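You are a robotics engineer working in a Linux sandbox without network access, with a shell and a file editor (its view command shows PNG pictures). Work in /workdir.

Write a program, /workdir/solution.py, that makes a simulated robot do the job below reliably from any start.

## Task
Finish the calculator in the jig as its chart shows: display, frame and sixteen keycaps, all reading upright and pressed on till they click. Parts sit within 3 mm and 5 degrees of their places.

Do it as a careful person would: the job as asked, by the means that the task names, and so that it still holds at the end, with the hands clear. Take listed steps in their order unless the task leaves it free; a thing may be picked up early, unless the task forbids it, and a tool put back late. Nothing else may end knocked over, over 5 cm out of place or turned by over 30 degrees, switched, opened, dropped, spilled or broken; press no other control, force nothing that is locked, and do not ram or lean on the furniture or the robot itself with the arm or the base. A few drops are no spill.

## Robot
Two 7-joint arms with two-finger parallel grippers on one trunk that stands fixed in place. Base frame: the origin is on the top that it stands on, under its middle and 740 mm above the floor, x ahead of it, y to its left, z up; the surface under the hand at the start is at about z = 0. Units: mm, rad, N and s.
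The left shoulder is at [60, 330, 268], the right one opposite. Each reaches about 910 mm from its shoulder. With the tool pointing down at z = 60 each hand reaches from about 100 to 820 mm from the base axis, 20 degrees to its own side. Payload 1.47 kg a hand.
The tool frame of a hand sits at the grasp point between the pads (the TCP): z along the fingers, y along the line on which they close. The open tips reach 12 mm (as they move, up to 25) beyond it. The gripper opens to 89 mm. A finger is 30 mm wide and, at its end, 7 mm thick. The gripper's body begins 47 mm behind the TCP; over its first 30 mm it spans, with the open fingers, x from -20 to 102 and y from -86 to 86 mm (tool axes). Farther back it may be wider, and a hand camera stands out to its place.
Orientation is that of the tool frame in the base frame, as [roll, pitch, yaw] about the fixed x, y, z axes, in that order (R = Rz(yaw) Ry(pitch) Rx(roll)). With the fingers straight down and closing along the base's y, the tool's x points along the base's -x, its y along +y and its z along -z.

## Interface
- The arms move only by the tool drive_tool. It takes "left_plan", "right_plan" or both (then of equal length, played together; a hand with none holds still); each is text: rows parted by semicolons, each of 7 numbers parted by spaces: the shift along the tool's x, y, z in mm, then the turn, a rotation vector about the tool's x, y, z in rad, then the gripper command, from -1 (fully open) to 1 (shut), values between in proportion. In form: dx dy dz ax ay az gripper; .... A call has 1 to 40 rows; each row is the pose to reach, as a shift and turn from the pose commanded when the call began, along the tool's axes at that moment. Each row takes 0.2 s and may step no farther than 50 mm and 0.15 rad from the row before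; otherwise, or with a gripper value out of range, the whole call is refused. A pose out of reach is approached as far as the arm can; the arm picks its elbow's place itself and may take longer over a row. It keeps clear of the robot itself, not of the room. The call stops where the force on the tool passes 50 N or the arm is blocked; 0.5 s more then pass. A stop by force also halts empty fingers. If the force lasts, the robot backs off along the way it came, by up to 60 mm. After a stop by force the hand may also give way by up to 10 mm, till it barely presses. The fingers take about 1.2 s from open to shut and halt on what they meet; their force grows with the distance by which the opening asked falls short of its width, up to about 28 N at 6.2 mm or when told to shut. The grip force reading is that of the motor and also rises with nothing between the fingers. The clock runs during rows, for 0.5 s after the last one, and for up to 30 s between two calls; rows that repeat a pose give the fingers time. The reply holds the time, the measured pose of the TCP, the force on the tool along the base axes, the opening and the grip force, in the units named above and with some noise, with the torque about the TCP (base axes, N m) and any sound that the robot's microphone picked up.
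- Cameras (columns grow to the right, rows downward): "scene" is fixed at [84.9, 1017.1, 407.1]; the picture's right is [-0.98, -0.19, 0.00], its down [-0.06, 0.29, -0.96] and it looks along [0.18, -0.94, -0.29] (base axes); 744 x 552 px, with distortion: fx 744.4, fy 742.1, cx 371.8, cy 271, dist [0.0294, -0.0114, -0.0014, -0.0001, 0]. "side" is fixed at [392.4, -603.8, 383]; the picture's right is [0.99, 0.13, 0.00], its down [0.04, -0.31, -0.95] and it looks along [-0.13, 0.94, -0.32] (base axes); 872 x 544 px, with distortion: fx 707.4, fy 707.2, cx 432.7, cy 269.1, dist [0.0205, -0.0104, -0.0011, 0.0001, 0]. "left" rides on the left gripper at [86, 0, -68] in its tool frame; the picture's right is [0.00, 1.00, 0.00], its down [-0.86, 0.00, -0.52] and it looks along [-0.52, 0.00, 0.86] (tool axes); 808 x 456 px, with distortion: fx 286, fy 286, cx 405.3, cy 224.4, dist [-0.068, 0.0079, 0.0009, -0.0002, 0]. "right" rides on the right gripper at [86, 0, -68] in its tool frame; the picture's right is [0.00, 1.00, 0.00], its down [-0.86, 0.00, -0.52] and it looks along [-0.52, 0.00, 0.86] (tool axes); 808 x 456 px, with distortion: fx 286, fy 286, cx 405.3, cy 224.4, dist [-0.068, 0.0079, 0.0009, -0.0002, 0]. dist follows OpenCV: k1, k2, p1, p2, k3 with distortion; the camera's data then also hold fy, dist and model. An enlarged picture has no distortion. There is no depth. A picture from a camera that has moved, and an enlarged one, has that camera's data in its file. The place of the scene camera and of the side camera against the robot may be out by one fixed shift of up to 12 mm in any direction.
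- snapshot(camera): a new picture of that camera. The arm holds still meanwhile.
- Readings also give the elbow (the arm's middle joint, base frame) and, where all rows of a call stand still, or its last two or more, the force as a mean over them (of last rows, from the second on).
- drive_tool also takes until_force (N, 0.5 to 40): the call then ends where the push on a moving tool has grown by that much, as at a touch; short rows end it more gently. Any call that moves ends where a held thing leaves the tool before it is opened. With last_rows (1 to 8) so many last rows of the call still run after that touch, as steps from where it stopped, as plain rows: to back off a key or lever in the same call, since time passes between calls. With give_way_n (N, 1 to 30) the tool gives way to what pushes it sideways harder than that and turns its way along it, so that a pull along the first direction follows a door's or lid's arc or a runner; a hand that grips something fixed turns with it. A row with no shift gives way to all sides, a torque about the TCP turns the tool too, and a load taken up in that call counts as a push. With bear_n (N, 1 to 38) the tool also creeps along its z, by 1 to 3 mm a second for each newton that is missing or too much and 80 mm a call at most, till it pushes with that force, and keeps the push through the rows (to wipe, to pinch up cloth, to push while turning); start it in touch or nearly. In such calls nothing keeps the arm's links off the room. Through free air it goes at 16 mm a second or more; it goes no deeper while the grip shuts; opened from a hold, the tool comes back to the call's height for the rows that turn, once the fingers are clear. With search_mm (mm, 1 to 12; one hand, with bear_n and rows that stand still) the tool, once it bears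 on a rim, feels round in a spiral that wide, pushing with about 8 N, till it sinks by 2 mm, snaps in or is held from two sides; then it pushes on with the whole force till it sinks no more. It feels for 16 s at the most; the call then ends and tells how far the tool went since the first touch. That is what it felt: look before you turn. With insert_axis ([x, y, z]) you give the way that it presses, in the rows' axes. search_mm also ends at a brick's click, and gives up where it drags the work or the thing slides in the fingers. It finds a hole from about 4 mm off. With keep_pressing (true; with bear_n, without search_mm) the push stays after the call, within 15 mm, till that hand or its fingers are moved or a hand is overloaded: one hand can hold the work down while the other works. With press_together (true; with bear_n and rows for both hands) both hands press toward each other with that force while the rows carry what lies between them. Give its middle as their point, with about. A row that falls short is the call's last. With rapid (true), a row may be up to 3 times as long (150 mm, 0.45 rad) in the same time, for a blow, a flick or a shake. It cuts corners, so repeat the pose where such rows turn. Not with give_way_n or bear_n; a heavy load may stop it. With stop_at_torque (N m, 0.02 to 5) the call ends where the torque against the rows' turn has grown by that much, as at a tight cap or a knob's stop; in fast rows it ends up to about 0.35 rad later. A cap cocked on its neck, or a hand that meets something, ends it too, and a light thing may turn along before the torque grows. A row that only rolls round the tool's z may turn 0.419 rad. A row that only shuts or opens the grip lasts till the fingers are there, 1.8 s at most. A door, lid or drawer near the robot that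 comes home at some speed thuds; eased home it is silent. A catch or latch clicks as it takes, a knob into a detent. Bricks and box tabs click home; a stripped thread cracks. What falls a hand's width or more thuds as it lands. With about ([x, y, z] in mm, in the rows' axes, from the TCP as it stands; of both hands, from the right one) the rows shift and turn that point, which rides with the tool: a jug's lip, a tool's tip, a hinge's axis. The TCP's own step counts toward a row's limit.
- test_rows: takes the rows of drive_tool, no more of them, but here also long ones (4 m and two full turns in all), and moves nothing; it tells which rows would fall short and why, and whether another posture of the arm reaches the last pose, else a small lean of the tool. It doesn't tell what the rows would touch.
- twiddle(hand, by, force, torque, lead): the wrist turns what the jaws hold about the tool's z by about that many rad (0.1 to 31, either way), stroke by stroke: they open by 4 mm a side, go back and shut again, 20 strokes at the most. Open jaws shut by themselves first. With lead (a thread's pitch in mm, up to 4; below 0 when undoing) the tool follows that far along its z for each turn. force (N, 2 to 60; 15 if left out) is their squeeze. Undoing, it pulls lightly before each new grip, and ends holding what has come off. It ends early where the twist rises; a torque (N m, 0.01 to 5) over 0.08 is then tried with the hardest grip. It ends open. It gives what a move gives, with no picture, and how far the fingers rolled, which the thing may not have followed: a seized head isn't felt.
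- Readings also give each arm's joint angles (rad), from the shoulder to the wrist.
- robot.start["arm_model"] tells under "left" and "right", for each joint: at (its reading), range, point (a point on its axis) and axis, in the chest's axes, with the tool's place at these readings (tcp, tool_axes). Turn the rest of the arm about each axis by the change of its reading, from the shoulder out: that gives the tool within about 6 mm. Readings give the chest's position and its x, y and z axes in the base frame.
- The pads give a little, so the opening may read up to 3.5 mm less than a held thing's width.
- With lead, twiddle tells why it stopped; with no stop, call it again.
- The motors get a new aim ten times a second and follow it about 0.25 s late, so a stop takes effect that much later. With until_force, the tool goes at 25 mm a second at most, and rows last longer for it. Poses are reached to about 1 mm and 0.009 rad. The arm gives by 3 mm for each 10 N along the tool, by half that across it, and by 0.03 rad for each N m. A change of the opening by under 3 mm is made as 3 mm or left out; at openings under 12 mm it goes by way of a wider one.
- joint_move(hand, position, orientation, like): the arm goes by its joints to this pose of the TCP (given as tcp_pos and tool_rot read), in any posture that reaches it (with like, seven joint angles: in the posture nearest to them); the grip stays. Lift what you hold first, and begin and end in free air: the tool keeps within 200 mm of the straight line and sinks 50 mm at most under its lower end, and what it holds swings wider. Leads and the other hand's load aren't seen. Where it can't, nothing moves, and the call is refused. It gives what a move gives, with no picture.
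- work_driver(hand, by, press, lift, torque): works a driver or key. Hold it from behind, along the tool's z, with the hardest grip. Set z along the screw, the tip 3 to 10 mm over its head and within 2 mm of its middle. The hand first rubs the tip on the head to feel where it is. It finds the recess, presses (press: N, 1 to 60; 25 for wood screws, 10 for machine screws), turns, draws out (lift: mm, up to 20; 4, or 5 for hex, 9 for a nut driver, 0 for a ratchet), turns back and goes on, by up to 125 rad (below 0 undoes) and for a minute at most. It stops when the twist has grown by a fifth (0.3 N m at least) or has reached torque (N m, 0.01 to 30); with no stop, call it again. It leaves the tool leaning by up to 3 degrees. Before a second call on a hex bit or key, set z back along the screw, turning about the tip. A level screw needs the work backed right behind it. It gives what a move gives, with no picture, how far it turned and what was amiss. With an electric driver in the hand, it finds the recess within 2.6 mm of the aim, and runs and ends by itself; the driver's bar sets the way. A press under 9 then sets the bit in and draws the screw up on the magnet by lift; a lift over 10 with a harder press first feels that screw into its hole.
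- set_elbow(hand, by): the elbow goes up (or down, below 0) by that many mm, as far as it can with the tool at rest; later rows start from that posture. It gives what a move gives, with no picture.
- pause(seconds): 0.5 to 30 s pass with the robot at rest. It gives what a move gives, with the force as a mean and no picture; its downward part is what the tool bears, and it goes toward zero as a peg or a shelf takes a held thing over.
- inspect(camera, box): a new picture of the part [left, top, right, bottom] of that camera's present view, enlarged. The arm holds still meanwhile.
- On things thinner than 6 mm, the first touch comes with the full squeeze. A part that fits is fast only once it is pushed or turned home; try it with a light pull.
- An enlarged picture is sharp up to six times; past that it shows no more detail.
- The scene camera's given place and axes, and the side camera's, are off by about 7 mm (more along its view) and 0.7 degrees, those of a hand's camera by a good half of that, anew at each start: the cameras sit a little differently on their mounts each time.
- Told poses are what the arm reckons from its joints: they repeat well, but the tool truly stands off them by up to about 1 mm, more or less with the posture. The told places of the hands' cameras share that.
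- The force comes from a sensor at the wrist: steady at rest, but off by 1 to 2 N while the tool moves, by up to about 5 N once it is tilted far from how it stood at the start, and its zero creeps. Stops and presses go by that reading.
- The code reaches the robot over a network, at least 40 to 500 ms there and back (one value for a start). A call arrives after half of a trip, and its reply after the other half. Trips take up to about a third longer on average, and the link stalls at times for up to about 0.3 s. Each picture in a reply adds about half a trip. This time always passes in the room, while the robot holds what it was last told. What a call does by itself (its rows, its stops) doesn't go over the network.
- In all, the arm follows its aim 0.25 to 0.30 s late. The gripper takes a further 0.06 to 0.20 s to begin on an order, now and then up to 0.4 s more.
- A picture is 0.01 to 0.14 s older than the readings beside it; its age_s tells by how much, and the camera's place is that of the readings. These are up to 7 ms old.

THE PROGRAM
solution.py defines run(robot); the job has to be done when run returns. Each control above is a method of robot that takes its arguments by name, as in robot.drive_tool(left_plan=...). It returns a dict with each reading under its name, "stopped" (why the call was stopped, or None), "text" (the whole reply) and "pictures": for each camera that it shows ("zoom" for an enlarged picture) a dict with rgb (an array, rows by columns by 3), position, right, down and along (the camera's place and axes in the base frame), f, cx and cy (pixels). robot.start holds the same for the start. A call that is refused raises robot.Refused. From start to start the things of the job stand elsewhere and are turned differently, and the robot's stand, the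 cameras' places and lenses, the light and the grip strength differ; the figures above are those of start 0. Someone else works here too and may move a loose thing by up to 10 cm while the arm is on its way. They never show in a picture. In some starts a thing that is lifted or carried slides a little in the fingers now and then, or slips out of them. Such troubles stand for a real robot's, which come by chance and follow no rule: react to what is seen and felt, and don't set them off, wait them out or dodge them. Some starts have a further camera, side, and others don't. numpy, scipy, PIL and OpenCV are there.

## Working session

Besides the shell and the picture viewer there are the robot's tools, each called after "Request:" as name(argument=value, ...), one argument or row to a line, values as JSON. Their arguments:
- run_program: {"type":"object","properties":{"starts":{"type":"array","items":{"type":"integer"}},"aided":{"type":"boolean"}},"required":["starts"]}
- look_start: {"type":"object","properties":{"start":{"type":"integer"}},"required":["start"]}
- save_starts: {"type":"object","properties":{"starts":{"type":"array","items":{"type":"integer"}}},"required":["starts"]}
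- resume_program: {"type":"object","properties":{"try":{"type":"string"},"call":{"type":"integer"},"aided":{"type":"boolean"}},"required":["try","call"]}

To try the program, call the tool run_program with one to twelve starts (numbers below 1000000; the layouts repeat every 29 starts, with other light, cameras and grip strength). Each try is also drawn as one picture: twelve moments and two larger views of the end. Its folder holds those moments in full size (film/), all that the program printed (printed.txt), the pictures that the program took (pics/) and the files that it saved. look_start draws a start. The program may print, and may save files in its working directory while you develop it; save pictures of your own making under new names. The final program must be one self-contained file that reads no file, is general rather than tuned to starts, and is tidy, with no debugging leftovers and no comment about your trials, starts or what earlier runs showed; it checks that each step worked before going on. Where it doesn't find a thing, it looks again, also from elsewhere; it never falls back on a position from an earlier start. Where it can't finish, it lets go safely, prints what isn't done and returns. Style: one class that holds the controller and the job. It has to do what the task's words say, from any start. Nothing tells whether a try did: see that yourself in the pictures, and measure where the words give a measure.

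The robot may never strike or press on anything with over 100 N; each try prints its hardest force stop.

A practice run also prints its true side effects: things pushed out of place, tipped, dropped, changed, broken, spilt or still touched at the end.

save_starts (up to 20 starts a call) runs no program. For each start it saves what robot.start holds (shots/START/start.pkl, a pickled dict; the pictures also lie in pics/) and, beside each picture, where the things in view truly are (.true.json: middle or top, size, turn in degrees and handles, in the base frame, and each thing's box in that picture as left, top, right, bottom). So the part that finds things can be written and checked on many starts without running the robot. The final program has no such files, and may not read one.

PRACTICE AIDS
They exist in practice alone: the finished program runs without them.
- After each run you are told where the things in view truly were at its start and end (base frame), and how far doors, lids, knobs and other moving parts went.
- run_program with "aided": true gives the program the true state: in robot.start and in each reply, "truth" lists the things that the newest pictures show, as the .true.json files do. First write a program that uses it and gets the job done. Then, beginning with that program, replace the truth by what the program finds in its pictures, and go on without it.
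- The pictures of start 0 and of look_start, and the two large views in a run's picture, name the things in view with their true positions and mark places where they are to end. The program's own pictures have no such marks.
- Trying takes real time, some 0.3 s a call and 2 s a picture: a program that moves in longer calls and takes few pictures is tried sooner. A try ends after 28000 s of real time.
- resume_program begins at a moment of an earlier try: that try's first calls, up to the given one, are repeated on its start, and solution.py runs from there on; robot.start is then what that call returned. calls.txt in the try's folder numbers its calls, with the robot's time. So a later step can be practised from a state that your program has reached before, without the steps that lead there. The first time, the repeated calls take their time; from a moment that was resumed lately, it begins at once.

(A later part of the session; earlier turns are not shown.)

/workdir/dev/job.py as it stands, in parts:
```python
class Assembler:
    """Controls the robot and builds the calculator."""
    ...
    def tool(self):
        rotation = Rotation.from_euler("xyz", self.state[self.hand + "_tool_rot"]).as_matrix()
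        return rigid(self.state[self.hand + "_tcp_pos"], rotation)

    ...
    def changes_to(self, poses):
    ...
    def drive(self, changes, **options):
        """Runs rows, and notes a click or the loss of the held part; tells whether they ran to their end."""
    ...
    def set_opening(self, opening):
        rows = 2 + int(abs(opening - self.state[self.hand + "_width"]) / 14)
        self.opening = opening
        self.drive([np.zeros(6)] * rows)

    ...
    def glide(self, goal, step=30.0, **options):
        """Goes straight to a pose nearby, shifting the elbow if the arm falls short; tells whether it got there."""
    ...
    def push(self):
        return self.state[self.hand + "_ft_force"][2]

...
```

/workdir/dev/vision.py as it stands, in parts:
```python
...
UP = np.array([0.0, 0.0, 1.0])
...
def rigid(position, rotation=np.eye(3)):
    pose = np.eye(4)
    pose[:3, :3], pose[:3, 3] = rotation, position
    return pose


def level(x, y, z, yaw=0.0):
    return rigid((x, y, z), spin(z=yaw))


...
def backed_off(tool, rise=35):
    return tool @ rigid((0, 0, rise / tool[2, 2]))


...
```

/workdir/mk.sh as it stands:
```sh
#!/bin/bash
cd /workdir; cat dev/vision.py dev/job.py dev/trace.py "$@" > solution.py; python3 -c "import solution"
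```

```bash
cd /workdir && cat > dev/x_pop.py <<'E'

def _build(s):
    s.board=level(258.41,119.95,0,0.0005); s.opening=0
    def say(t): print('>>',t,s.tool()[:3,3].round(1),s.state['left_ft_force'],s.state['left_wrist_torque'],s.state['left_width'],[l for l in s.state['text'].split('\n') if 'heard' in l])
    say('start'); idle=s.push()
    def press(f=12):
        down = s.tool()[:3, :3].T @ -UP
        s.drive([np.zeros(6)] * 3, bear_n=f, insert_axis=[float(v) for v in down]); say('press')
        s.drive(s.changes_to([rigid(0.3 * (s.push() - idle) * UP) @ s.tool()])); say('unload')
    press()
    for name,d in (('up',(0,0,0.5,0,0,0)),('x',(0.4,0,0,0,0,0)),('y',(0,0.4,0,0,0,0)),('yaw',(0,0,0,0,0,0.01)),('pitch',(0,0,0,0,0.01,0))):
        n=0
        for k in range(8):
            dd=np.array(d,float); dd[2]*=-1
            s.drive([dd,dd,dd]); n+=1; say(name+str(k))
            if 'pop' in s.state['text']: break
        s.drive([-dd*n]*2); say('back')
        press(20)
    s.set_opening(22); say('open')
    s.glide(backed_off(s.tool(),30),12); say('up')
Assembler.run=_build
E
./mk.sh dev/x_pop.py
```

```text
(no output)
```

Request:
resume_program(
  try="021_start7",
  call=204,
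  aided=true,
)

```text
start 7: the program ran to its end; ended at 353 s after 53 calls; force stops 0; side effects: none; picture: runs/022_start7/film.png
truly, at the start (base frame, mm): display module middle [415.0, 295.0, 6.0], turned 94.0 degrees; display frame middle [413.0, -98.0, 7.0], turned -93.0 degrees; seven keycap middle [205.0, 277.0, 7.0], turned -112.0 degrees; eight keycap middle [291.0, -93.0, 7.0], turned -103.0 degrees; nine keycap middle [311.0, -39.0, 7.0], turned -176.0 degrees; divide keycap middle [184.0, -102.0, 7.0], turned 75.0 degrees; four keycap middle [291.0, 4.0, 7.0], turned 174.0 degrees; five keycap middle [326.0, 283.0, 7.0], turned -25.0 degrees; six keycap middle [213.0, -17.0, 7.0], turned 7.0 degrees; times keycap middle [249.0, -57.0, 7.0], turned -98.0 degrees; one keycap middle [153.0, -56.0, 7.0], turned -160.0 degrees; two keycap middle [251.0, 347.0, 7.0], turned 116.0 degrees; three keycap middle [77.0, 148.0, 7.0], turned -159.0 degrees; minus keycap middle [135.0, 376.0, 7.0], turned 166.0 degrees; clear keycap middle [107.0, 87.0, 7.0], turned 157.0 degrees; zero keycap middle [430.0, 64.0, 7.0], turned 9.0 degrees
truly, at the end (base frame, mm): display module middle [358.0, 120.0, 27.0], turned -90.0 degrees; display frame middle [358.0, 120.0, 28.0], turned 90.0 degrees; seven keycap middle [302.0, 162.0, 32.0], turned -90.0 degrees; eight keycap middle [302.0, 134.0, 32.0], turned -90.0 degrees; nine keycap middle [302.0, 106.0, 32.0], turned -90.0 degrees; divide keycap middle [302.0, 78.0, 32.0], turned -90.0 degrees; four keycap middle [273.0, 162.0, 32.0], turned -90.0 degrees; five keycap middle [273.0, 134.0, 32.0], turned -90.0 degrees; six keycap middle [273.0, 105.0, 33.0], turned -90.0 degrees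; times keycap middle [249.0, -57.0, 7.0], turned -98.0 degrees; one keycap middle [153.0, -56.0, 7.0], turned -160.0 degrees; two keycap middle [251.0, 347.0, 7.0], turned 116.0 degrees; three keycap middle [77.0, 148.0, 7.0], turned -159.0 degrees; minus keycap middle [135.0, 376.0, 7.0], turned 166.0 degrees; clear keycap middle [107.0, 87.0, 7.0], turned 157.0 degrees; zero keycap middle [430.0, 64.0, 7.0], turned 9.0 degrees
```

```bash
cd /workdir && grep ">>" runs/022_start7/log.txt | cut -c1-160
```

```text
>> start [273.2 105.7  63. ] [0.0, 0.4, -0.3] [-0.05, -0.01, 0.0] 18.9 []
>> press [273.2 105.7  55.1] [-5.9, 6.3, 18.7] [0.13, -0.17, -0.02] 18.9 ['heard: snap']
>> unload [273.2 105.7  55.1] [1.0, 0.0, 2.2] [-0.01, -0.26, -0.05] 18.9 []
>> up0 [273.  105.8  55.2] [1.4, -0.3, 2.5] [-0.03, -0.24, -0.06] 18.9 []
>> up1 [273.3 106.1  56. ] [-0.8, 0.3, 1.5] [-0.03, -0.03, 0.0] 18.9 ['heard: pop']
>> back [273.5 106.   55.9] [-1.8, 1.7, 5.6] [-0.07, -0.08, 0.04] 18.9 []
>> press [273.8 105.6  55.7] [-8.0, 6.7, 22.1] [0.05, -0.19, 0.13] 18.9 []
>> unload [273.8 105.8  55.9] [0.6, 0.3, 2.6] [-0.11, -0.04, 0.01] 18.9 []
>> x0 [273.7 105.8  55.9] [0.3, 0.1, 2.7] [-0.07, -0.07, 0.01] 18.9 []
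>> x1 [273.8 105.6  55.9] [0.8, 2.4, 3.3] [-0.02, -0.05, 0.02] 18.9 []
>> x2 [273.8 105.6  55.9] [0.5, 2.7, 3.2] [-0.04, -0.1, 0.03] 18.9 []
>> x3 [273.8 105.6  55.9] [0.6, 2.4, 3.3] [-0.01, -0.1, 0.02] 18.9 []
>> x4 [273.9 105.5  56. ] [-0.8, 4.2, 4.8] [-0.01, -0.09, 0.05] 18.9 []
>> x5 [273.8 105.4  55.9] [1.0, 6.2, 4.9] [0.05, -0.09, 0.05] 18.9 []
>> x6 [273.8 105.4  55.9] [0.5, 6.1, 4.9] [0.08, -0.16, 0.04] 18.9 []
>> x7 [273.8 105.4  55.9] [0.9, 6.3, 4.8] [0.03, -0.11, 0.04] 18.9 []
>> back [273.7 105.7  55.9] [1.2, 0.4, 2.5] [-0.08, -0.08, 0.0] 18.9 []
>> press [273.7 105.6  55.7] [-7.5, 7.0, 22.8] [0.04, -0.2, 0.12] 18.9 []
>> unload [273.7 105.8  55.9] [1.0, 0.3, 3.2] [-0.09, -0.1, 0.0] 18.9 []
>> y0 [273.5 105.9  55.9] [1.3, 0.1, 2.4] [-0.11, -0.08, 0.0] 18.9 []
>> y1 [273.5 106.   55.9] [1.3, 0.2, 2.9] [-0.11, -0.07, 0.0] 18.9 []
>> y2 [272.6 105.9  55.7] [2.0, 1.3, 3.0] [-0.1, -0.09, 0.02] 18.9 []
>> y3 [272.6 105.8  55.7] [1.9, 1.1, 2.8] [-0.07, -0.08, 0.01] 18.9 []
>> y4 [272.5 105.8  55.7] [1.9, 1.2, 3.0] [-0.1, -0.06, 0.02] 18.9 []
>> y5 [272.3 105.7  55.7] [3.3, 1.7, 2.4] [-0.08, -0.12, 0.01] 18.9 []
>> y6 [272.2 105.8  55.8] [5.6, 1.3, 1.5] [-0.13, -0.13, 0.01] 18.9 []
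>> y7 [272.2 105.9  55.8] [5.4, 1.4, 1.3] [-0.12, -0.14, 0.01] 18.9 []
>> back [272.8 106.   55.8] [-2.2, 0.4, 4.3] [-0.1, -0.05, 0.01] 18.9 []
>> press [272.8 105.8  55.5] [-6.1, 6.3, 20.2] [-0.01, -0.18, 0.12] 18.9 []
>> unload [273.  105.9  55.7] [-0.1, 0.9, 4.1] [-0.05, -0.07, 0.03] 18.9 []
>> yaw0 [273.  105.9  55.7] [0.1, 1.3, 3.5] [-0.11, -0.05, 0.03] 18.9 []
>> yaw1 [272.9 106.   55.7] [0.2, 1.0, 3.6] [-0.1, -0.03, 0.02] 18.9 []
>> yaw2 [272.9 106.1  55.7] [0.4, 0.9, 3.5] [-0.09, 0.01, 0.01] 18.9 []
>> yaw3 [272.9 106.1  55.7] [0.1, 0.8, 3.5] [-0.1, -0.03, 0.02] 18.9 []
>> yaw4 [272.9 106.1  55.7] [0.0, 0.4, 3.4] [-0.03, -0.02, 0.01] 18.9 []
>> yaw5 [272.9 106.2  55.7] [0.0, 0.6, 3.8] [-0.07, -0.03, 0.01] 18.9 []
>> yaw6 [272.9 106.2  55.7] [0.1, 0.5, 3.7] [-0.08, 0.0, 0.01] 18.9 []
>> yaw7 [272.9 106.2  55.7] [-0.2, 0.6, 3.2] [-0.1, -0.03, 0.01] 18.9 []
>> back [272.8 106.   55.7] [-0.1, 0.7, 3.4] [-0.09, -0.06, 0.01] 18.9 []
>> press [272.5 105.8  55. ] [-6.4, 5.8, 20.5] [0.09, -0.32, 0.08] 18.9 ['heard: snap']
>> unload [272.8 106.   55.6] [-0.5, 1.2, 5.4] [-0.04, -0.05, 0.02] 18.9 ['heard: pop']
>> pitch0 [272.8 106.1  55.6] [-0.5, 0.7, 4.0] [-0.04, -0.11, 0.02] 18.9 []
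>> pitch1 [273.  106.2  55.6] [-1.9, 1.7, 5.1] [-0.04, -0.09, 0.01] 18.9 []
>> pitch2 [273.1 106.4  55.6] [-1.7, 1.8, 5.1] [-0.05, -0.07, 0.01] 18.9 []
>> pitch3 [273.2 106.5  55.7] [-1.9, 2.4, 5.2] [-0.05, -0.07, 0.0] 18.9 []
>> pitch4 [273.4 106.8  55.7] [-1.7, 2.3, 5.4] [-0.03, 0.0, 0.0] 18.9 []
>> pitch5 [273.5 106.8  55.7] [-0.7, 3.8, 5.5] [0.07, -0.07, 0.01] 18.9 []
>> pitch6 [273.4 107.2  55.8] [-0.4, 4.1, 5.3] [0.02, -0.09, -0.02] 18.9 []
>> pitch7 [273.3 107.5  55.7] [-0.2, 4.0, 5.4] [0.05, -0.1, -0.02] 18.9 []
>> back [272.9 105.7  55.8] [-1.0, 0.4, 3.9] [-0.1, -0.1, 0.01] 18.9 []
>> press [273.1 105.5  55.6] [-7.7, 4.4, 20.1] [-0.06, -0.14, 0.08] 18.9 []
>> unload [273.2 105.5  55.8] [-0.1, 1.2, 3.9] [-0.08, -0.08, 0.0] 18.9 []
>> open [273.  105.7  55.9] [0.1, 0.7, -0.1] [-0.1, 0.02, 0.01] 22.0 []
>> up [273.1 106.3  84.9] [-0.5, 0.4, -0.1] [-0.07, -0.07, 0.01] 22.0 []
```

```bash
cd /workdir && grep -E "calibrate" runs/021_start5/log.txt | cut -c1-150; grep -n -E "plan_rescue" runs/021_start5/log.txt | cut -c1-200; awk '/plan_rescue/{c=14} c>0{print; c--}' runs/021_start5/log.txt | sed 's/ q \[.*elb [0-9.]*//' | cut -c1-200 | head -70
```

```text
   36   40 calibrate -> None (array([308.79, 370.05]), np.float64(0.0002), array([ 3.407, -1.219,  2.054, -0.002,  0.   , -0.003]))
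99:  172  217 plan_rescue 8 -> G(8 w19.0 [-1.54  0.   20.77] r-0.34/0.0) 
159:  254  288 plan_rescue / -> G(/ w19.0 [-1.54 -0.   20.77] r-0.34/-0.0) 
216:  332  354 plan_rescue 5 -> G(5 w23.3 [10.   -0.   17.44] r0.00/15.0) 
291:  457  464 plan_rescue 1 -> G(1 w23.3 [-10.     0.    17.44] r0.00/-15.0) 
498:  655  665 plan_rescue + -> G(+ w23.3 [-1.49  0.   17.59] r-0.20/-15.3) 
  172  217 plan_rescue 8 -> G(8 w19.0 [-1.54  0.   20.77] r-0.34/0.0) 
  189      ..drive 21  <[ 90.7 220.8  67. ] h-0.90 p-0.35> F [-0.2, -0.2, -0.4] w 25.9 
  191      ..drive 1  <[ 85.6 225.5  46.5] h-0.89 p-0.35> F [0.0, 0.0, 0.1] w 25.9 
  192      ..drive 4 {'until_force': 6} <[ 81.2 230.6  31.7] h-0.90 p-0.35> F [-0.2, 0.1, -0.4] w 25.9 
  194      ..drive 3  <[ 81.2 230.7  31.6] h-0.90 p-0.35> F [0.0, 0.1, -0.1] w 19.1 
  196      ..drive 3  <[ 86.2 224.7  53.6] h-0.90 p-0.35> F [-0.2, 0.1, -0.5] w 19.1 
  196  224 pick G(8 w19.0 [-1.54  0.   20.77] r-0.34/0.0) False -> True 
  196  226 plan_release -> <[260.  140.1  15. ] h-1.63 p-0.00> 
  200      ..drive 17  <[277.  138.4  57.6] h-0.07 p-0.35> F [-0.1, -0.3, -0.4] w 19.1 
  201      ..drive 1  <[268.  139.5  40.7] h-0.06 p-0.35> F [-0.3, 0.0, -0.3] w 19.1 
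  204      STOPPED <[269.2 139.4  31.7] h-0.06 p-0.35> stopped in row 6 (left hand): the force on the tool changed by as much as was asked; the commanded pose now li
  204      ..drive 6 {'until_force': 3} <[269.2 139.4  31.7] h-0.06 p-0.35> F [-0.1, 0.0, 0.5] w 19.1 ["stopped in row 6 (left hand): the force on the tool changed by as much as was asked; the command
  205      ..drive 2  <[269.1 139.4  31.7] h-0.06 p-0.35> F [0.0, -0.2, 0.1] w 25.9 
  206      ..drive 3  <[279.7 138.5  61.4] h-0.06 p-0.35> F [-0.1, -0.3, -0.7] w 25.9 
  254  288 plan_rescue / -> G(/ w19.0 [-1.54 -0.   20.77] r-0.34/-0.0) 
  267      ..drive 16  <[135.  418.8  67.6] h0.99 p-0.35> F [0.1, -0.6, 0.2] w 25.9 
  268      ..drive 1  <[131.5 412.9  46.5] h0.98 p-0.35> F [-0.1, -0.4, 0.5] w 25.9 
  270      ..drive 4 {'until_force': 6} <[128.5 408.8  31.8] h0.98 p-0.35> F [0.0, -0.1, -0.3] w 25.9 
  272      ..drive 3  <[128.6 408.7  31.7] h0.98 p-0.35> F [-0.1, -0.4, 0.3] w 18.7 
  273      ..drive 3  <[132.6 415.   53.8] h0.98 p-0.35> F [-0.1, -0.5, 0.0] w 18.7 
  273  294 pick G(/ w19.0 [-1.54 -0.   20.77] r-0.34/-0.0) False -> True 
  273  295 plan_release -> <[230.  515.1  15. ] h2.40 p0.00> 
  277      ..drive 14  <[241.8 528.9  57.4] h0.83 p-0.35> F [0.0, -0.4, 0.4] w 18.7 
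  278      ..drive 1  <[236.1 520.3  40.1] h0.83 p-0.36> F [0.1, -0.3, 0.1] w 18.7 
  280      STOPPED <[235.8 521.1  31.7] h0.82 p-0.35> stopped in row 6 (left hand): the force on the tool changed by as much as was asked; the commanded pose now li
  280      ..drive 6 {'until_force': 3} <[235.8 521.1  31.7] h0.82 p-0.35> F [-0.1, -0.1, 1.1] w 18.7 ["stopped in row 6 (left hand): the force on the tool changed by as much as was asked; the command
  281      ..drive 2  <[235.8 521.1  31.6] h0.82 p-0.35> F [-0.2, -0.4, 0.5] w 25.9 
  283      ..drive 3  <[242.9 528.7  61.8] h0.82 p-0.35> F [0.0, -0.4, 0.0] w 25.9 
  332  354 plan_rescue 5 -> G(5 w23.3 [10.   -0.   17.44] r0.00/15.0) 
  343      ..drive 4  <[324.8 478.2  65.8] h-1.83 p0.00> F [0.0, -0.1, 0.1] w 29.9 
  343  359 pick G(5 w23.3 [10.   -0.   17.44] r0.00/15.0) False -> False 
  345      ..drive 4  <[322.3 467.1 149.8] h-1.92 p-0.00> F [-0.5, 0.0, 0.5] w 88.9 
  350      ..drive 15  <[322.9 467.1 149.2] h-0.32 p-0.01> F [-0.1, -0.2, 0.0] w 88.9 
  354      ..drive 15  <[322.3 468.3 150.4] h1.28 p0.00> F [-0.3, 0.1, 0.2] w 88.9 
  358      ..drive 15  <[322.6 468.4 150.1] h2.88 p0.00> F [-0.4, 0.2, 0.3] w 88.9 
           box 5 0.76 [345.6 549.3   7.3]
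  358  378 all_round 5 [323. 468.  13.] -> (array([345.6, 549.3,   7.3]), 'tilt 4') true [345.0, 549.0, 7.0] tilt 0
  358  380 plan_direct 5 -> G(5 w19.0 [-0.  -0.  17.5] r-0.00/-0.0) 
  370      ..drive 23  <[338.7 522.6  92.1] h0.39 p0.00> F [-0.1, 0.0, 0.2] w 29.5 
  372      ..drive 11  <[345.5 544.9  65.6] h-0.70 p-0.03> F [-0.3, -0.3, -0.1] w 29.5 
  372  385 pick G(5 w19.0 [-0.  -0.  17.5] r-0.00/-0.0) True -> False 
  372  386 plan_direct 5 -> G(5 w19.0 [-0.  -0.  17.5] r-0.00/-0.0) 
  457  464 plan_rescue 1 -> G(1 w23.3 [-10.     0.    17.44] r0.00/-15.0) 
  469      ..drive 4  <[363.6 268.3  65. ] h-1.65 p-0.00> F [-0.2, 0.1, 0.2] w 29.9 
  470      ..drive 1  <[363.8 269.1  44.8] h-1.66 p-0.00> F [-0.1, -0.3, 0.3] w 29.9 
  472      ..drive 3 {'until_force': 6} <[362.5 268.2  30.1] h-1.66 p-0.00> F [-0.1, -0.2, 0.1] w 29.9 
  473      STOPPED <[362.3 268.1  31.3] h-1.66 p-0.00> stopped in row 1 (left hand): the force on the tool passed its limit at 50 N (the readings are from after the 
  473      ..drive 4  <[362.3 268.1  31.3] h-1.66 p-0.00> F [-0.5, 0.0, 1.2] w 19.1 ['stops so far: 1, the hardest at 50 N', 'stopped in row 1 (left hand): the force on the tool passed its limit at 50
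  474      ..drive 3  <[362.1 268.1  52.7] h-1.65 p-0.00> F [0.0, -0.1, -0.2] w 19.1 ['stops so far: 1, the hardest at 50 N']
  474  470 pick G(1 w23.3 [-10.     0.    17.44] r0.00/-15.0) False -> True 
  474  471 plan_release -> <[335.  230.1  15. ] h-3.06 p0.00> 
  477      ..drive 5  <[333.4 220.4  56.5] h-1.75 p0.00> F [-0.3, 0.3, 0.2] w 19.1 ['stops so far: 1, the hardest at 50 N']
  478      ..drive 1  <[332.7 220.3  38.1] h-1.75 p-0.01> F [-0.3, -0.1, 0.4] w 19.1 ['stops so far: 1, the hardest at 50 N']
  479      STOPPED <[333.9 220.1  31.2] h-1.75 p0.00> stopped in row 5 (left hand): the force on the tool changed by as much as was asked; the commanded pose now li
  479      ..drive 5 {'until_force': 3} <[333.9 220.1  31.2] h-1.75 p0.00> F [-0.1, 0.2, 0.6] w 19.1 ['stops so far: 1, the hardest at 50 N', "stopped in row 5 (left hand): the force on the tool chang
  481      ..drive 2  <[333.9 220.1  31.2] h-1.75 p0.00> F [0.0, 0.1, 0.0] w 29.9 ['stops so far: 1, the hardest at 50 N']
  655  665 plan_rescue + -> G(+ w23.3 [-1.49  0.   17.59] r-0.20/-15.3) 
  679      ..drive 23  <[194.8 360.6  65. ] h0.30 p-0.21> F [-0.4, -0.5, 0.3] w 29.9 ['stops so far: 1, the hardest at 50 N']
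  680      ..drive 1  <[191.3 358.3  43.7] h0.29 p-0.20> F [-0.5, -0.6, 0.4] w 29.9 ['stops so far: 1, the hardest at 50 N']
  682      ..drive 3 {'until_force': 6} <[189.1 357.   29.7] h0.30 p-0.20> F [-0.2, -0.2, 0.2] w 29.9 ['stops so far: 1, the hardest at 50 N']
  684      ..drive 4  <[188.4 357.2  29.9] h0.29 p-0.20> F [-0.3, -0.5, 0.3] w 19.1 ['stops so far: 1, the hardest at 50 N']
  685      ..drive 3  <[192.  358.   51.7] h0.29 p-0.20> F [-0.2, 0.0, -0.1] w 19.1 ['stops so far: 1, the hardest at 50 N']
  685  673 pick G(+ w23.3 [-1.49  0.   17.59] r-0.20/-15.3) False -> True 
  685  674 plan_release -> <[215.  515.1  15. ] h-2.01 p-0.00> 
  690      ..drive 16  <[221.3 523.4  56.6] h0.88 p-0.19> F [0.3, -0.5, 0.3] w 19.1 ['stops so far: 1, the hardest at 50 N']
  690      ..drive 1  <[218.1 518.6  38.5] h0.88 p-0.20> F [-0.5, -0.5, 0.3] w 19.1 ['stops so far: 1, the hardest at 50 N']
  693      STOPPED <[217.8 518.5  29.8] h0.87 p-0.20> stopped in row 6 (left hand): the force on the tool changed by as much as was asked; the commanded pose now li
  693      ..drive 6 {'until_force': 3} <[217.8 518.5  29.8] h0.87 p-0.20> F [-0.4, -0.4, 1.3] w 19.1 ['stops so far: 1, the hardest at 50 N', "stopped in row 6 (left hand): the force on the tool chan
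  694      ..drive 2  <[217.9 518.6  29.8] h0.87 p-0.20> F [-0.2, 0.1, 0.4] w 30.2 ['stops so far: 1, the hardest at 50 N']
  695      ..drive 3  <[222.1 523.3  59.7] h0.87 p-0.20> F [-0.2, -0.4, 0.2] w 30.2 ['stops so far: 1, the hardest at 50 N']
```

```bash
cd /workdir && awk '$2>455 && $2<490' runs/021_start5/calls.txt | grep -v test_rows; ls runs/021_start5/pics | sed -n 1,6p; ls runs/021_start5/pics | grep png | tr '\n' ' ' | cut -c1-1800
```

```text
272 455.6 s drive_tool
273 456.9 s drive_tool
275 468.8 s drive_tool
276 468.9 s inspect
277 470.2 s drive_tool
278 471.5 s drive_tool
279 472.8 s drive_tool
280 474.2 s drive_tool
282 476.6 s drive_tool
283 477.5 s drive_tool
284 479.4 s drive_tool
285 480.9 s drive_tool
286 482.2 s drive_tool
289 484.3 s drive_tool
290 484.5 s inspect
293 486.9 s drive_tool
294 487.1 s inspect
295 488.2 s drive_tool
296 489.6 s drive_tool
000_left.json
000_left.png
000_right.json
000_right.png
000_scene.json
000_scene.png
000_left.png 000_right.png 000_scene.png 000_side.png 008_left.png 010_zoom.png 013_zoom.png 015_zoom.png 018_zoom.png 020_zoom.png 023_zoom.png 025_zoom.png 028_left.png 031_left.png 032_zoom.png 033_zoom.png 035_zoom.png 036_zoom.png 039_left.png 040_zoom.png 042_zoom.png 043_zoom.png 044_zoom.png 047_left.png 048_zoom.png 049_zoom.png 051_zoom.png 052_zoom.png 058_zoom.png 063_zoom.png 067_zoom.png 074_zoom.png 086_zoom.png 091_zoom.png 094_zoom.png 112_zoom.png 116_zoom.png 121_zoom.png 134_zoom.png 151_zoom.png 155_zoom.png 159_zoom.png 170_zoom.png 174_zoom.png 178_zoom.png 191_zoom.png 206_zoom.png 210_zoom.png 214_zoom.png 225_zoom.png 230_zoom.png 234_zoom.png 243_zoom.png 245_zoom.png 248_zoom.png 250_zoom.png 252_zoom.png 258_zoom.png 262_zoom.png 266_zoom.png 270_zoom.png 280_zoom.png 284_zoom.png 289_zoom.png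 300_zoom.png 304_zoom.png 308_zoom.png 317_zoom.png 331_zoom.png 335_zoom.png 339_zoom.png 344_zoom.png 353_zoom.png 357_zoom.png 361_zoom.png 371_zoom.png 375_zoom.png 379_zoom.png 390_zoom.png 394_zoom.png 399_zoom.png 415_zoom.png 419_zoom.png 422_zoom.png 432_zoom.png 436_zoom.png 439_zoom.png 448_zoom.png 453_zoom.png 456_zoom.png 503_zoom.png 518_zoom.png 522_zoom.png 526_zoom.png 530_zoom.png 537_zoom.png 
```

View /workdir/runs/021_start5/pics/280_zoom.png

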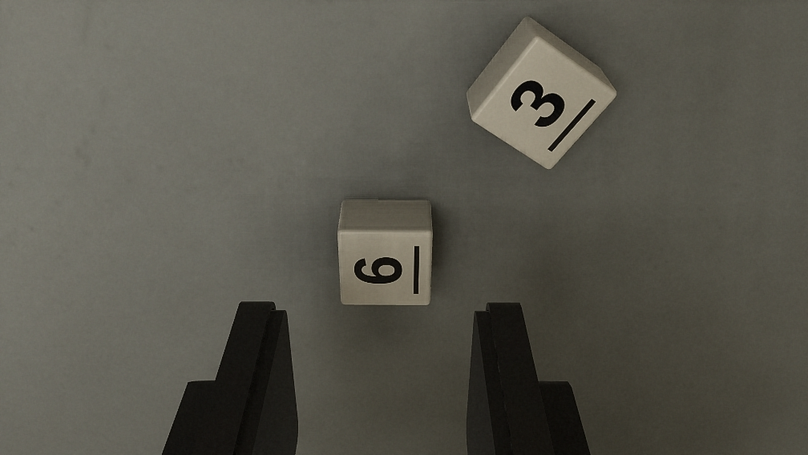

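View /workdir/runs/021_start5/pics/317_zoom.png

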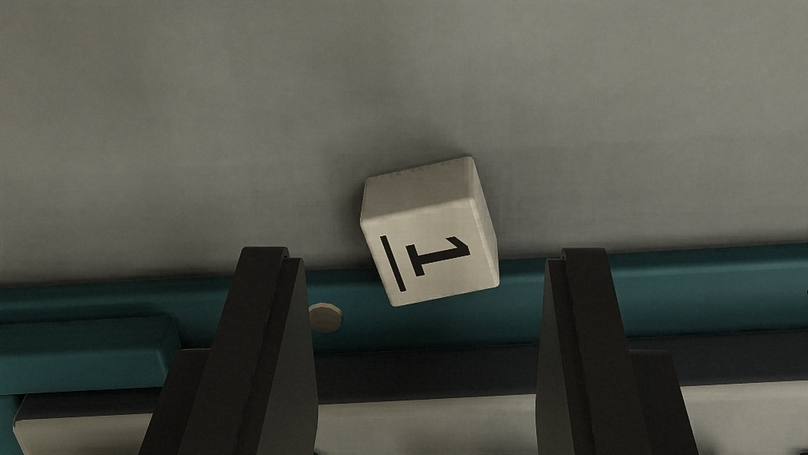

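```bash
cd /workdir && awk '/plan_rescue -/{c=16} c>0{print; c--}' runs/021_start7/log.txt | cut -c1-230 | head -75; grep -c "" runs/021_start7/log.txt; grep "plan_rescue" runs/021_start7/log.txt | cut -c1-100
```

```text
  383  485 plan_rescue - -> None 
  383  485 install - -> False 
  383  485 plan_direct C -> G(C w19.0 [-0.   0.  17.5] r-0.00/0.0) 
  408      ..drive 23  <[223.4  95.6  79.9] h-0.66 p-0.01> F [0.4, 0.6, -0.1] w 30.1 q [ 1.6 -0.4 -0.7  2.9 -0.5  0.7  0.6] elb 551.0 
  413      ..drive 23  <[106.   87.3  65.3] h1.16 p-0.01> F [0.0, 0.3, 0.1] w 30.1 q [ 1.5 -0.5 -0.1  3.  -0.1  0.6  2.6] elb 552.8 
  414      ..drive 1  <[106.2  86.   44.5] h1.16 p0.00> F [-0.4, 1.1, -0.1] w 30.1 q [ 1.5 -0.4 -0.1  3.  -0.1  0.5  2.6] elb 561.1 
  416      ..drive 3 {'until_force': 6} <[106.1  86.1  31. ] h1.16 p-0.01> F [0.0, 0.8, 0.2] w 30.1 q [ 1.5 -0.3 -0.1  3.  -0.1  0.4  2.6] elb 563.9 
  418      ..drive 4  <[106.2  86.1  31. ] h1.16 p-0.01> F [-0.5, 0.2, 0.4] w 18.9 q [ 1.5 -0.3 -0.1  3.  -0.1  0.4  2.6] elb 563.9 
  418      grip True G(C w19.0 [ 0.02  0.24 17.89] r-0.00/-0.1) 0.878 true [ 0.9 -0.5 24. ] err [-0.8  0.8  0.4] tilt 0
  419      ..drive 3  <[106.5  86.2  52.8] h1.16 p-0.01> F [0.1, 0.5, 0.1] w 18.9 q [ 1.5 -0.4 -0.1  3.  -0.1  0.5  2.6] elb 558.0 
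  419  496 pick G(C w19.0 [ 0.02  0.24 17.89] r-0.00/-0.1) True -> True 
  425      ..drive 23  <[206.9 119.   79.8] h-0.54 p-0.00> F [-0.1, 0.7, -0.4] w 18.9 q [ 1.5 -0.6 -0.7  2.9 -0.5  0.7  0.8] elb 538.0 
  430      ..drive 23  <[214.4 160.2  80.5] h-3.05 p0.00> F [-0.3, 0.7, -0.3] w 18.9 q [ 1.7 -1.  -1.1  3.  -1.   1.1 -1.5] elb 439.1 
  431      ..drive 2  <[214.9 161.5  84. ] h-3.14 p-0.01> F [-0.2, 0.6, -0.1] w 18.9 q [ 1.7 -1.1 -1.1  3.  -1.   1.1 -1.6] elb 433.9 
  431  504 look_at_held -> True G(C w19.0 [-0.    0.24 17.96] r-0.00/-0.1) 0.916 true [ 1.1  0.4 24. ] err [-1.1 -0.2  0.5] tilt 0
  431  504 take_aim -> <[214.4 162.3  56. ] h3.14 p-0.00> [[-0.4, 0.6]]
  570  658 plan_rescue - -> G(- w26.0 [ 3.11  0.   18.03] r-0.48/-33.3) 
  588      ..drive 23  <[244.6 458.   70.7] h0.80 p-0.31> F [0.0, 0.6, 0.1] w 32.9 q [-0.1 -0.4 -0.6  2.8 -0.2  0.9  0.3] elb 557.0 
  590      ..drive 6  <[152.3 394.2  65.5] h0.80 p-0.50> F [0.0, 1.1, 0.1] w 32.9 q [-0.2 -0.6 -0.6  3.  -0.3  1.2  0.4] elb 531.1 
  591      ..drive 1  <[147.7 390.6  56.9] h0.80 p-0.50> F [-0.2, 0.9, 0.1] w 32.9 q [-0.2 -0.6 -0.7  3.1 -0.3  1.1  0.4] elb 532.0 
  592  664 move_elbow -40 -> None -1.03
  593      ..drive 1  <[147.4 389.9  55.7] h0.80 p-0.50> F [-0.3, 1.4, 0.3] w 32.9 q [ 0.1 -0.8 -1.   3.  -0.6  1.3  0.6] elb 493.1 
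  594  665 move_elbow -60 -> None -1.24
  595      ..drive 1  <[147.5 390.   55.7] h0.80 p-0.50> F [-0.2, 1.2, 0.1] w 33.2 q [ 0.2 -1.  -1.2  3.  -0.8  1.4  0.8] elb 437.0 
  596  666 move_elbow 200 -> None -0.44
  597      ..drive 1  <[147.4 389.8  55.8] h0.80 p-0.50> F [-0.3, 1.3, 0.6] w 32.9 q [-0.3 -0.6 -0.4  3.1 -0.2  1.1  0.3] elb 541.9 
  598      ..drive 6 {'until_force': 6} <[147.4 389.8  55.8] h0.80 p-0.50> F [-0.3, 1.2, 0.5] w 32.9 q [-0.3 -0.6 -0.4  3.1 -0.2  1.1  0.3] elb 541.9 
  600  668 move_elbow -40 -> None -0.93
  600      ..drive 6 {'until_force': 6} <[147.4 389.9  55.8] h0.80 p-0.50> F [-0.6, 1.0, 0.4] w 32.9 q [ 0.  -0.7 -0.9  3.  -0.5  1.2  0.5] elb 508.0 
  602  669 move_elbow -60 -> None -1.2
  602      ..drive 6 {'until_force': 6} <[147.5 389.9  55.7] h0.80 p-0.50> F [-0.3, 1.2, 0.4] w 32.9 q [ 0.2 -1.  -1.2  3.  -0.7  1.4  0.7] elb 453.2 
  604  671 move_elbow 200 -> None -0.3
  630  725 plan_rescue - -> G(- w26.0 [ 3.11  0.   18.03] r-0.48/-33.3) 
  649      ..drive 23  <[245.6 458.3  70.8] h0.65 p0.00> F [0.1, 0.7, 0.3] w 32.5 q [-0.8 -0.6  0.3  3.1  0.3  0.7 -0.1] elb 536.1 
  651      ..drive 10  <[151.6 393.5  65.2] h0.80 p-0.50> F [0.1, 0.8, 0.7] w 32.5 q [-0.9 -0.6  0.3  3.   0.2  1.2 -0.1] elb 542.9 
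  653      ..drive 1  <[148.1 390.   56.9] h0.80 p-0.50> F [0.2, 0.7, 0.5] w 32.5 q [-0.9 -0.5  0.3  3.1  0.2  1.1 -0.1] elb 545.1 
  655  731 move_elbow -40 -> None 0.27
  656      ..drive 1  <[148.  389.7  55.5] h0.80 p-0.50> F [-0.1, 1.0, 0.8] w 32.5 q [-0.9 -0.5  0.3  3.1  0.2  1.1 -0. ] elb 546.0 
  658  732 move_elbow -60 -> None -1.07
  659      ..drive 1  <[148.1 390.   55.3] h0.80 p-0.50> F [0.3, 0.8, 0.4] w 32.5 q [ 0.1 -0.8 -1.1  3.  -0.6  1.3  0.6] elb 484.0 
  660  733 move_elbow 200 -> None -0.48
  661      ..drive 1  <[147.8 390.3  55. ] h0.80 p-0.50> F [0.3, 0.8, 0.6] w 32.5 q [-0.3 -0.6 -0.5  3.1 -0.2  1.1  0.3] elb 541.0 
  662      ..drive 6 {'until_force': 6} <[147.8 390.3  55.1] h0.80 p-0.50> F [0.4, 0.8, 0.9] w 32.5 q [-0.3 -0.6 -0.5  3.1 -0.2  1.1  0.3] elb 541.0 
  663  735 move_elbow -40 -> None -0.98
  664      ..drive 6 {'until_force': 6} <[147.7 390.5  55. ] h0.80 p-0.50> F [-0.1, 0.7, 0.5] w 32.5 q [ 0.1 -0.8 -1.   3.  -0.5  1.2  0.6] elb 501.1 
  665  736 move_elbow -60 -> None -1.23
  666      ..drive 6 {'until_force': 6} <[147.8 390.5  55. ] h0.80 p-0.50> F [-0.1, 0.9, 0.6] w 32.5 q [ 0.2 -1.  -1.2  3.  -0.8  1.4  0.8] elb 440.0 
  668  737 move_elbow 200 -> None -0.36
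  695  788 plan_rescue - -> G(- w26.0 [ 3.11  0.   18.03] r-0.48/-33.3) 
  715      ..drive 23  <[245.6 458.1  70.5] h0.65 p-0.00> F [0.0, 0.7, 0.7] w 32.9 q [-0.9 -0.6  0.4  3.1  0.4  0.7 -0.2] elb 533.0 
  718      ..drive 10  <[152.6 394.5  64.5] h0.81 p-0.49> F [0.3, 0.8, 0.7] w 32.9 q [-1.1 -0.6  0.4  3.   0.3  1.2 -0.1] elb 538.9 
  719      ..drive 1  <[148.  390.1  56.3] h0.80 p-0.50> F [0.5, 0.9, 0.5] w 32.9 q [-1.1 -0.6  0.4  3.1  0.3  1.1 -0.1] elb 541.9 
  721  793 move_elbow -40 -> None -0.97
  722      ..drive 1  <[147.9 390.2  56.3] h0.80 p-0.50> F [0.1, 0.8, 0.6] w 32.9 q [ 0.  -0.8 -1.   3.  -0.5  1.2  0.5] elb 501.9 
  723  794 move_elbow -60 -> None -1.22
  724      ..drive 1  <[147.6 390.3  56.3] h0.81 p-0.50> F [0.5, 1.0, 0.4] w 32.9 q [ 0.2 -1.  -1.2  3.  -0.8  1.4  0.8] elb 441.8 
  726  795 move_elbow 200 -> None -0.35
  726      ..drive 1  <[147.6 390.   55.1] h0.80 p-0.50> F [0.5, 1.2, 0.7] w 32.9 q [-0.4 -0.5 -0.3  3.1 -0.1  1.1  0.2] elb 545.1 
  727      ..drive 6 {'until_force': 6} <[147.7 390.   55.2] h0.81 p-0.50> F [0.3, 0.9, 0.8] w 32.9 q [-0.4 -0.5 -0.3  3.1 -0.1  1.1  0.2] elb 545.1 
  729  796 move_elbow -40 -> None -0.7
  730      ..drive 6 {'until_force': 6} <[147.6 390.   55.3] h0.81 p-0.50> F [0.2, 1.3, 0.6] w 32.9 q [-0.1 -0.6 -0.7  3.1 -0.3  1.1  0.4] elb 529.0 
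  730  797 move_elbow -60 -> None -0.7
  731      ..drive 6 {'until_force': 6} <[147.6 390.   55.3] h0.81 p-0.50> F [0.3, 1.1, 0.6] w 32.9 q [-0.1 -0.6 -0.7  3.1 -0.3  1.1  0.4] elb 529.0 
  732  798 move_elbow 200 -> None -0.35
  759  859 plan_rescue - -> G(- w26.0 [ 6.75 -0.   17.21] r-0.61/-36.0) 
  782      ..drive 23  <[242.9 460.3  76. ] h0.67 p-0.00> F [0.2, 0.8, 0.6] w 33.2 q [-1.  -0.7  0.5  3.1  0.4  0.8 -0.3] elb 524.9 
  785      ..drive 11  <[155.7 398.9  65.9] h0.81 p-0.65> F [0.3, 1.1, 0.8] w 33.2 q [-1.2 -0.3  0.6  2.9  0.2  1.2 -0.1] elb 558.8 
  786      ..drive 1  <[149.7 391.7  52.8] h0.80 p-0.65> F [0.0, 0.6, 0.8] w 33.2 q [-1.2 -0.3  0.6  2.9  0.2  1.1 -0.1] elb 560.0 
  788  864 move_elbow -40 -> None 0.57
  789      ..drive 1  <[149.7 391.7  52.8] h0.80 p-0.65> F [-0.2, 0.6, 0.8] w 33.2 q [-1.2 -0.3  0.6  2.9  0.2  1.1 -0.1] elb 559.9 
  791  865 move_elbow -60 -> None 0.57
  792      ..drive 1  <[149.7 391.7  52.8] h0.80 p-0.65> F [-0.1, 0.3, 0.7] w 33.2 q [-1.2 -0.3  0.6  2.9  0.2  1.1 -0.1] elb 559.9 
  793  866 move_elbow 200 -> None 0.57
  794      ..drive 1  <[149.7 391.7  52.8] h0.80 p-0.65> F [0.0, 0.6, 0.8] w 33.2 q [-1.2 -0.3  0.6  2.9  0.2  1.1 -0.1] elb 559.9 
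  795      ..drive 6 {'until_force': 6} <[149.7 391.7  52.8] h0.80 p-0.65> F [-0.1, 0.4, 0.6] w 33.2 q [-1.2 -0.3  0.6  2.9  0.2  1.1 -0.1] elb 559.9 
1128
  383  485 plan_rescue - -> None 
  465  561 plan_rescue = -> G(= w19.0 [ 1.54  0.   20.77] r0.34/0.0) 
  570  658 plan_rescue - -> G(- w26.0 [ 3.11  0.   18.03] r-0.48/-33.3) 
  630  725 plan_rescue - -> G(- w26.0 [ 3.11  0.   18.03] r-0.48/-33.3) 
  695  788 plan_rescue - -> G(- w26.0 [ 3.11  0.   18.03] r-0.48/-33.3) 
  759  859 plan_rescue - -> G(- w26.0 [ 6.75 -0.   17.21] r-0.61/-36.0) 
  824  914 plan_rescue - -> G(- w26.0 [ 3.11  0.   18.03] r-0.48/-33.3) 
  886  969 plan_rescue - -> G(- w26.0 [ 6.75 -0.   17.21] r-0.61/-36.0) 
  944 1030 plan_rescue - -> G(- w26.0 [ 3.11  0.   18.03] r-0.48/-33.3) 
 1014 1092 plan_rescue - -> G(- w26.0 [ 3.11  0.   18.03] r-0.48/-33.3) 
 1072 1145 plan_rescue - -> G(- w26.9 [ 3.11  0.   18.  ] r-0.48/41.3) 
 1132 1204 plan_rescue - -> G(- w26.0 [ 6.75 -0.   17.21] r-0.61/-36.0) 
```

```bash
cd /workdir && python3 - <<'E'
import re,collections,numpy as np
L=open('runs/021_start7/log.txt').read().split('\n')
i=[k for k,l in enumerate(L) if 'plan_rescue - ->' in l]
for a in i[:2]:
    k=a-1; T=[]
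    while '..test' in L[k]: T.append(L[k]); k-=1
    print(len(T))
    for t in T[::-1][:28]: print(re.sub(r'\s+',' ',t.replace('left hand would fall short:','').replace('(1 is at the shoulder)',''))[:215])
E
```

```text
66
 ..test <[131. 383.2 30.4] h1.32 p-0.50> row 25, 26 (row 25: the arm would meet the robot's body; short by 35.0 mm and 0.0 rad; no clear posture reaches the last pose from here)
 ..test <[138.8 369.8 30.4] h-0.25 p-0.50> row 18, 19 (row 18: the arm would meet the robot's body; short by 41.0 mm and 0.0 rad; no clear posture reaches the last pose from here)
 ..test <[136.1 370.4 30.9] h-0.25 p-0.65> row 19, 20 (row 19: the arm would meet the robot's body; short by 43.0 mm and 0.0 rad; no clear posture reaches the last pose from here)
 ..test <[130.2 380.6 30.9] h1.32 p-0.65> row 26, 27 (row 26: the arm would meet the robot's body; short by 36.0 mm and 0.0 rad; no clear posture reaches the last pose from here)
 ..test <[131.7 385.6 32. ] h1.32 p-0.35> row 24, 25 (row 24: the arm would meet the robot's body; short by 33.0 mm and 0.0 rad; no clear posture reaches the last pose from here)
 ..test <[131.1 375.6 29.9] h0.80 p-0.20> row 20, 21, 22 (row 20: the arm would meet the robot's body; short by 16.0 mm and 0.0 rad; no clear posture reaches the last pose from here)
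 ..test <[132. 379.3 31.9] h1.06 p-0.35> row 23, 24 (row 23: the arm would meet the robot's body; short by 37.0 mm and 0.0 rad; no clear posture reaches the last pose from here)
 ..test <[131.8 374.7 29.8] h0.53 p-0.20> row 19, 20, 21 (row 19: joint 4 at its end ; short by 12.0 mm and 0.0 rad; no clear posture reaches the last pose from here)
 ..test <[132.3 379.8 30.9] h1.06 p-0.65> row 24, 25 (row 24: the arm would meet the robot's body; short by 28.0 mm and 0.0 rad; no clear posture reaches the last pose from here)
 ..test <[136.5 372.6 30.9] h0.01 p-0.65> row 20, 21 (row 20: the arm would meet the robot's body; short by 37.0 mm and 0.0 rad; no clear posture reaches the last pose from here)
 ..test <[135.3 384.7 29.9] h1.06 p-0.20> row 21, 22, 23 (row 21: the arm would meet the robot's body; short by 7.0 mm and 0.0 rad; no clear posture reaches the last pose from here)
 ..test <[133.7 382.2 30.4] h1.06 p-0.50> row 24, 25 (row 24: the arm would meet the robot's body; short by 25.0 mm and 0.0 rad; no clear posture reaches the last pose from here)
 ..test <[139.3 372.7 30.4] h0.01 p-0.50> row 19, 20 (row 19: the arm would meet the robot's body; short by 36.0 mm and 0.0 rad; no clear posture reaches the last pose from here)
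 ..test <[138. 375.3 29.9] h0.27 p-0.20> row 18, 19, 20 (row 18: the arm would meet the robot's body; short by 9.0 mm and 0.0 rad; no clear posture reaches the last pose from here)
 ..test <[141.3 369.3 32. ] h-0.25 p-0.35> row 16, 17, 18 (row 16: the arm would meet the robot's body; short by 5.0 mm and 0.0 rad; no clear posture reaches the last pose from here)
 ..test <[135.9 372.6 31.9] h0.01 p-0.35> row 18, 19, 20 (row 18: the arm would meet the robot's body; short by 5.0 mm and 0.0 rad; no clear posture reaches the last pose from here)
 ..test <[133.2 373.9 30.3] h0.27 p-0.50> row 20, 21 (row 20: the arm would meet the robot's body; short by 39.0 mm and 0.0 rad; no clear posture reaches the last pose from here)
 ..test <[131.8 376.3 30.3] h0.80 p-0.50> row 23, 24 (row 23: the arm would meet the robot's body; short by 29.0 mm and 0.0 rad; no clear posture reaches the last pose from here)
 ..test <[133.6 378.1 31.8] h0.80 p-0.35> row 22, 23 (row 22: the arm would meet the robot's body; short by 26.0 mm and 0.0 rad; no clear posture reaches the last pose from here)
 ..test <[135.7 374.6 31.8] h0.27 p-0.35> row 20, 21 (row 20: the arm would meet the robot's body; short by 35.0 mm and 0.0 rad; no clear posture reaches the last pose from here)
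 ..test <[132.4 373.6 30.8] h0.27 p-0.65> row 21, 22 (row 21: the arm would meet the robot's body; short by 36.0 mm and 0.0 rad; no clear posture reaches the last pose from here)
 ..test <[131.2 375.7 30.8] h0.80 p-0.65> row 23, 24 (row 23: the arm would meet the robot's body; short by 28.0 mm and 0.0 rad; no clear posture reaches the last pose from here)
 ..test <[137.6 367.1 30.4] h2.63 p0.50> row 20, 21, 22 (row 20: the arm would meet the robot's body; short by 9.0 mm and 0.0 rad; no clear posture reaches the last pose from here)
 ..test <[128. 383.4 30.4] h1.58 p-0.50> row 25, 26, 27 (row 25: the arm would meet the robot's body; short by 3.0 mm and 0.0 rad; no clear posture reaches the last pose from here)
 ..test <[128. 383.4 30.4] h-1.56 p0.50> row 23, 24, 25 (row 23: the arm would meet the robot's body; short by 4.0 mm and 0.0 rad; no clear posture reaches the last pose from here)
 ..test <[129.7 373.4 31.8] h0.53 p-0.35> row 20, 21, 22 (row 20: the arm would meet the robot's body; short by 3.0 mm and 0.0 rad; no clear posture reaches the last pose from here)
 ..test <[128.1 386.4 30.9] h1.58 p-0.65> row 27, 28 (row 27: the arm would meet the robot's body; short by 34.0 mm and 0.0 rad; no clear posture reaches the last pose from here)
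 ..test <[128.1 386.4 30.9] h-1.56 p0.65> row 26, 27 (row 26: the arm would meet the robot's body; short by 34.0 mm and 0.0 rad; no clear posture reaches the last pose from here)
17
 ..test <[131.1 382.9 30.4] h1.32 p-0.50> row 23, 24 (row 23: the arm would meet the robot's body; short by 35.0 mm and 0.0 rad; no clear posture reaches the last pose from here)
 ..test <[138.9 369.5 30.4] h-0.25 p-0.50> row 18, 19, 20 (row 18: the arm would meet the robot's body; short by 13.0 mm and 0.0 rad; no clear posture reaches the last pose from here)
 ..test <[136.2 370. 30.9] h-0.25 p-0.65> row 19, 20, 21 (row 19: the arm would meet the robot's body; short by 8.0 mm and 0.0 rad; no clear posture reaches the last pose from here)
 ..test <[130.3 380.2 30.9] h1.32 p-0.65> row 25, 26 (row 25: the arm would meet the robot's body; short by 33.0 mm and 0.0 rad; no clear posture reaches the last pose from here)
 ..test <[131.8 385.3 32. ] h1.32 p-0.35> row 22, 23 (row 22: the arm would meet the robot's body; short by 36.0 mm and 0.0 rad; no clear posture reaches the last pose from here)
 ..test <[132.1 379. 31.9] h1.06 p-0.35> row 24, 25 (row 24: the arm would meet the robot's body; short by 22.0 mm and 0.0 rad; no clear posture reaches the last pose from here)
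 ..test <[131.9 374.3 29.8] h0.53 p-0.20> row 27, 28, 29 (row 27: the arm would meet the robot's body; short by 15.0 mm and 0.0 rad; no clear posture reaches the last pose from here; it does with the tool turned by 
 ..test <[132.3 379.4 30.9] h1.06 p-0.65> row 27, 28 (row 27: the arm would meet the robot's body; short by 14.0 mm and 0.0 rad; no clear posture reaches the last pose from here; it does with the tool turned by [0.2
 ..test <[136.6 372.2 30.9] h0.01 p-0.65> row 19, 20 (row 19: the arm would meet the robot's body; short by 34.0 mm and 0.0 rad; no clear posture reaches the last pose from here)
 ..test <[139.4 372.4 30.4] h0.01 p-0.50> row 18, 19 (row 18: the arm would meet the robot's body; short by 36.0 mm and 0.0 rad; no clear posture reaches the last pose from here)
 ..test <[133.8 381.8 30.4] h1.06 p-0.50> row 25, 26 (row 25: the arm would meet the robot's body; short by 11.0 mm and 0.0 rad; no clear posture reaches the last pose from here; it does with the tool turned by [0.2
 ..test <[135.5 379.4 29.9] h0.80 p-0.20> row 24, 25, 26 (row 24: the arm would meet the robot's body; short by 9.0 mm and 0.0 rad; no clear posture reaches the last pose from here; it does with the tool turned by [
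 ..test <[138.1 375. 29.9] h0.27 p-0.20> row 15, 16, 17 (row 15: the arm would meet the robot's body; short by 9.0 mm and 0.0 rad; no clear posture reaches the last pose from here)
 ..test <[135.3 384.4 29.9] h1.06 p-0.20> row 22, 23, 24 (row 22: the arm would meet the robot's body; short by 7.0 mm and 0.0 rad; no clear posture reaches the last pose from here)
 ..test <[141.4 368.9 32. ] h-0.25 p-0.35> row 18, 19, 20 (row 18: the arm would meet the robot's body; short by 16.0 mm and 0.0 rad; no clear posture reaches the last pose from here)
 ..test <[136. 372.2 31.9] h0.01 p-0.35> row 16, 17, 18 (row 16: the arm would meet the robot's body; short by 8.0 mm and 0.0 rad; no clear posture reaches the last pose from here)
 ..test <[133.3 373.5 30.3] h0.27 p-0.50> row 17, 18 (row 17: the arm would meet the robot's body; short by 24.0 mm and 0.0 rad; no clear posture reaches the last pose from here)
```

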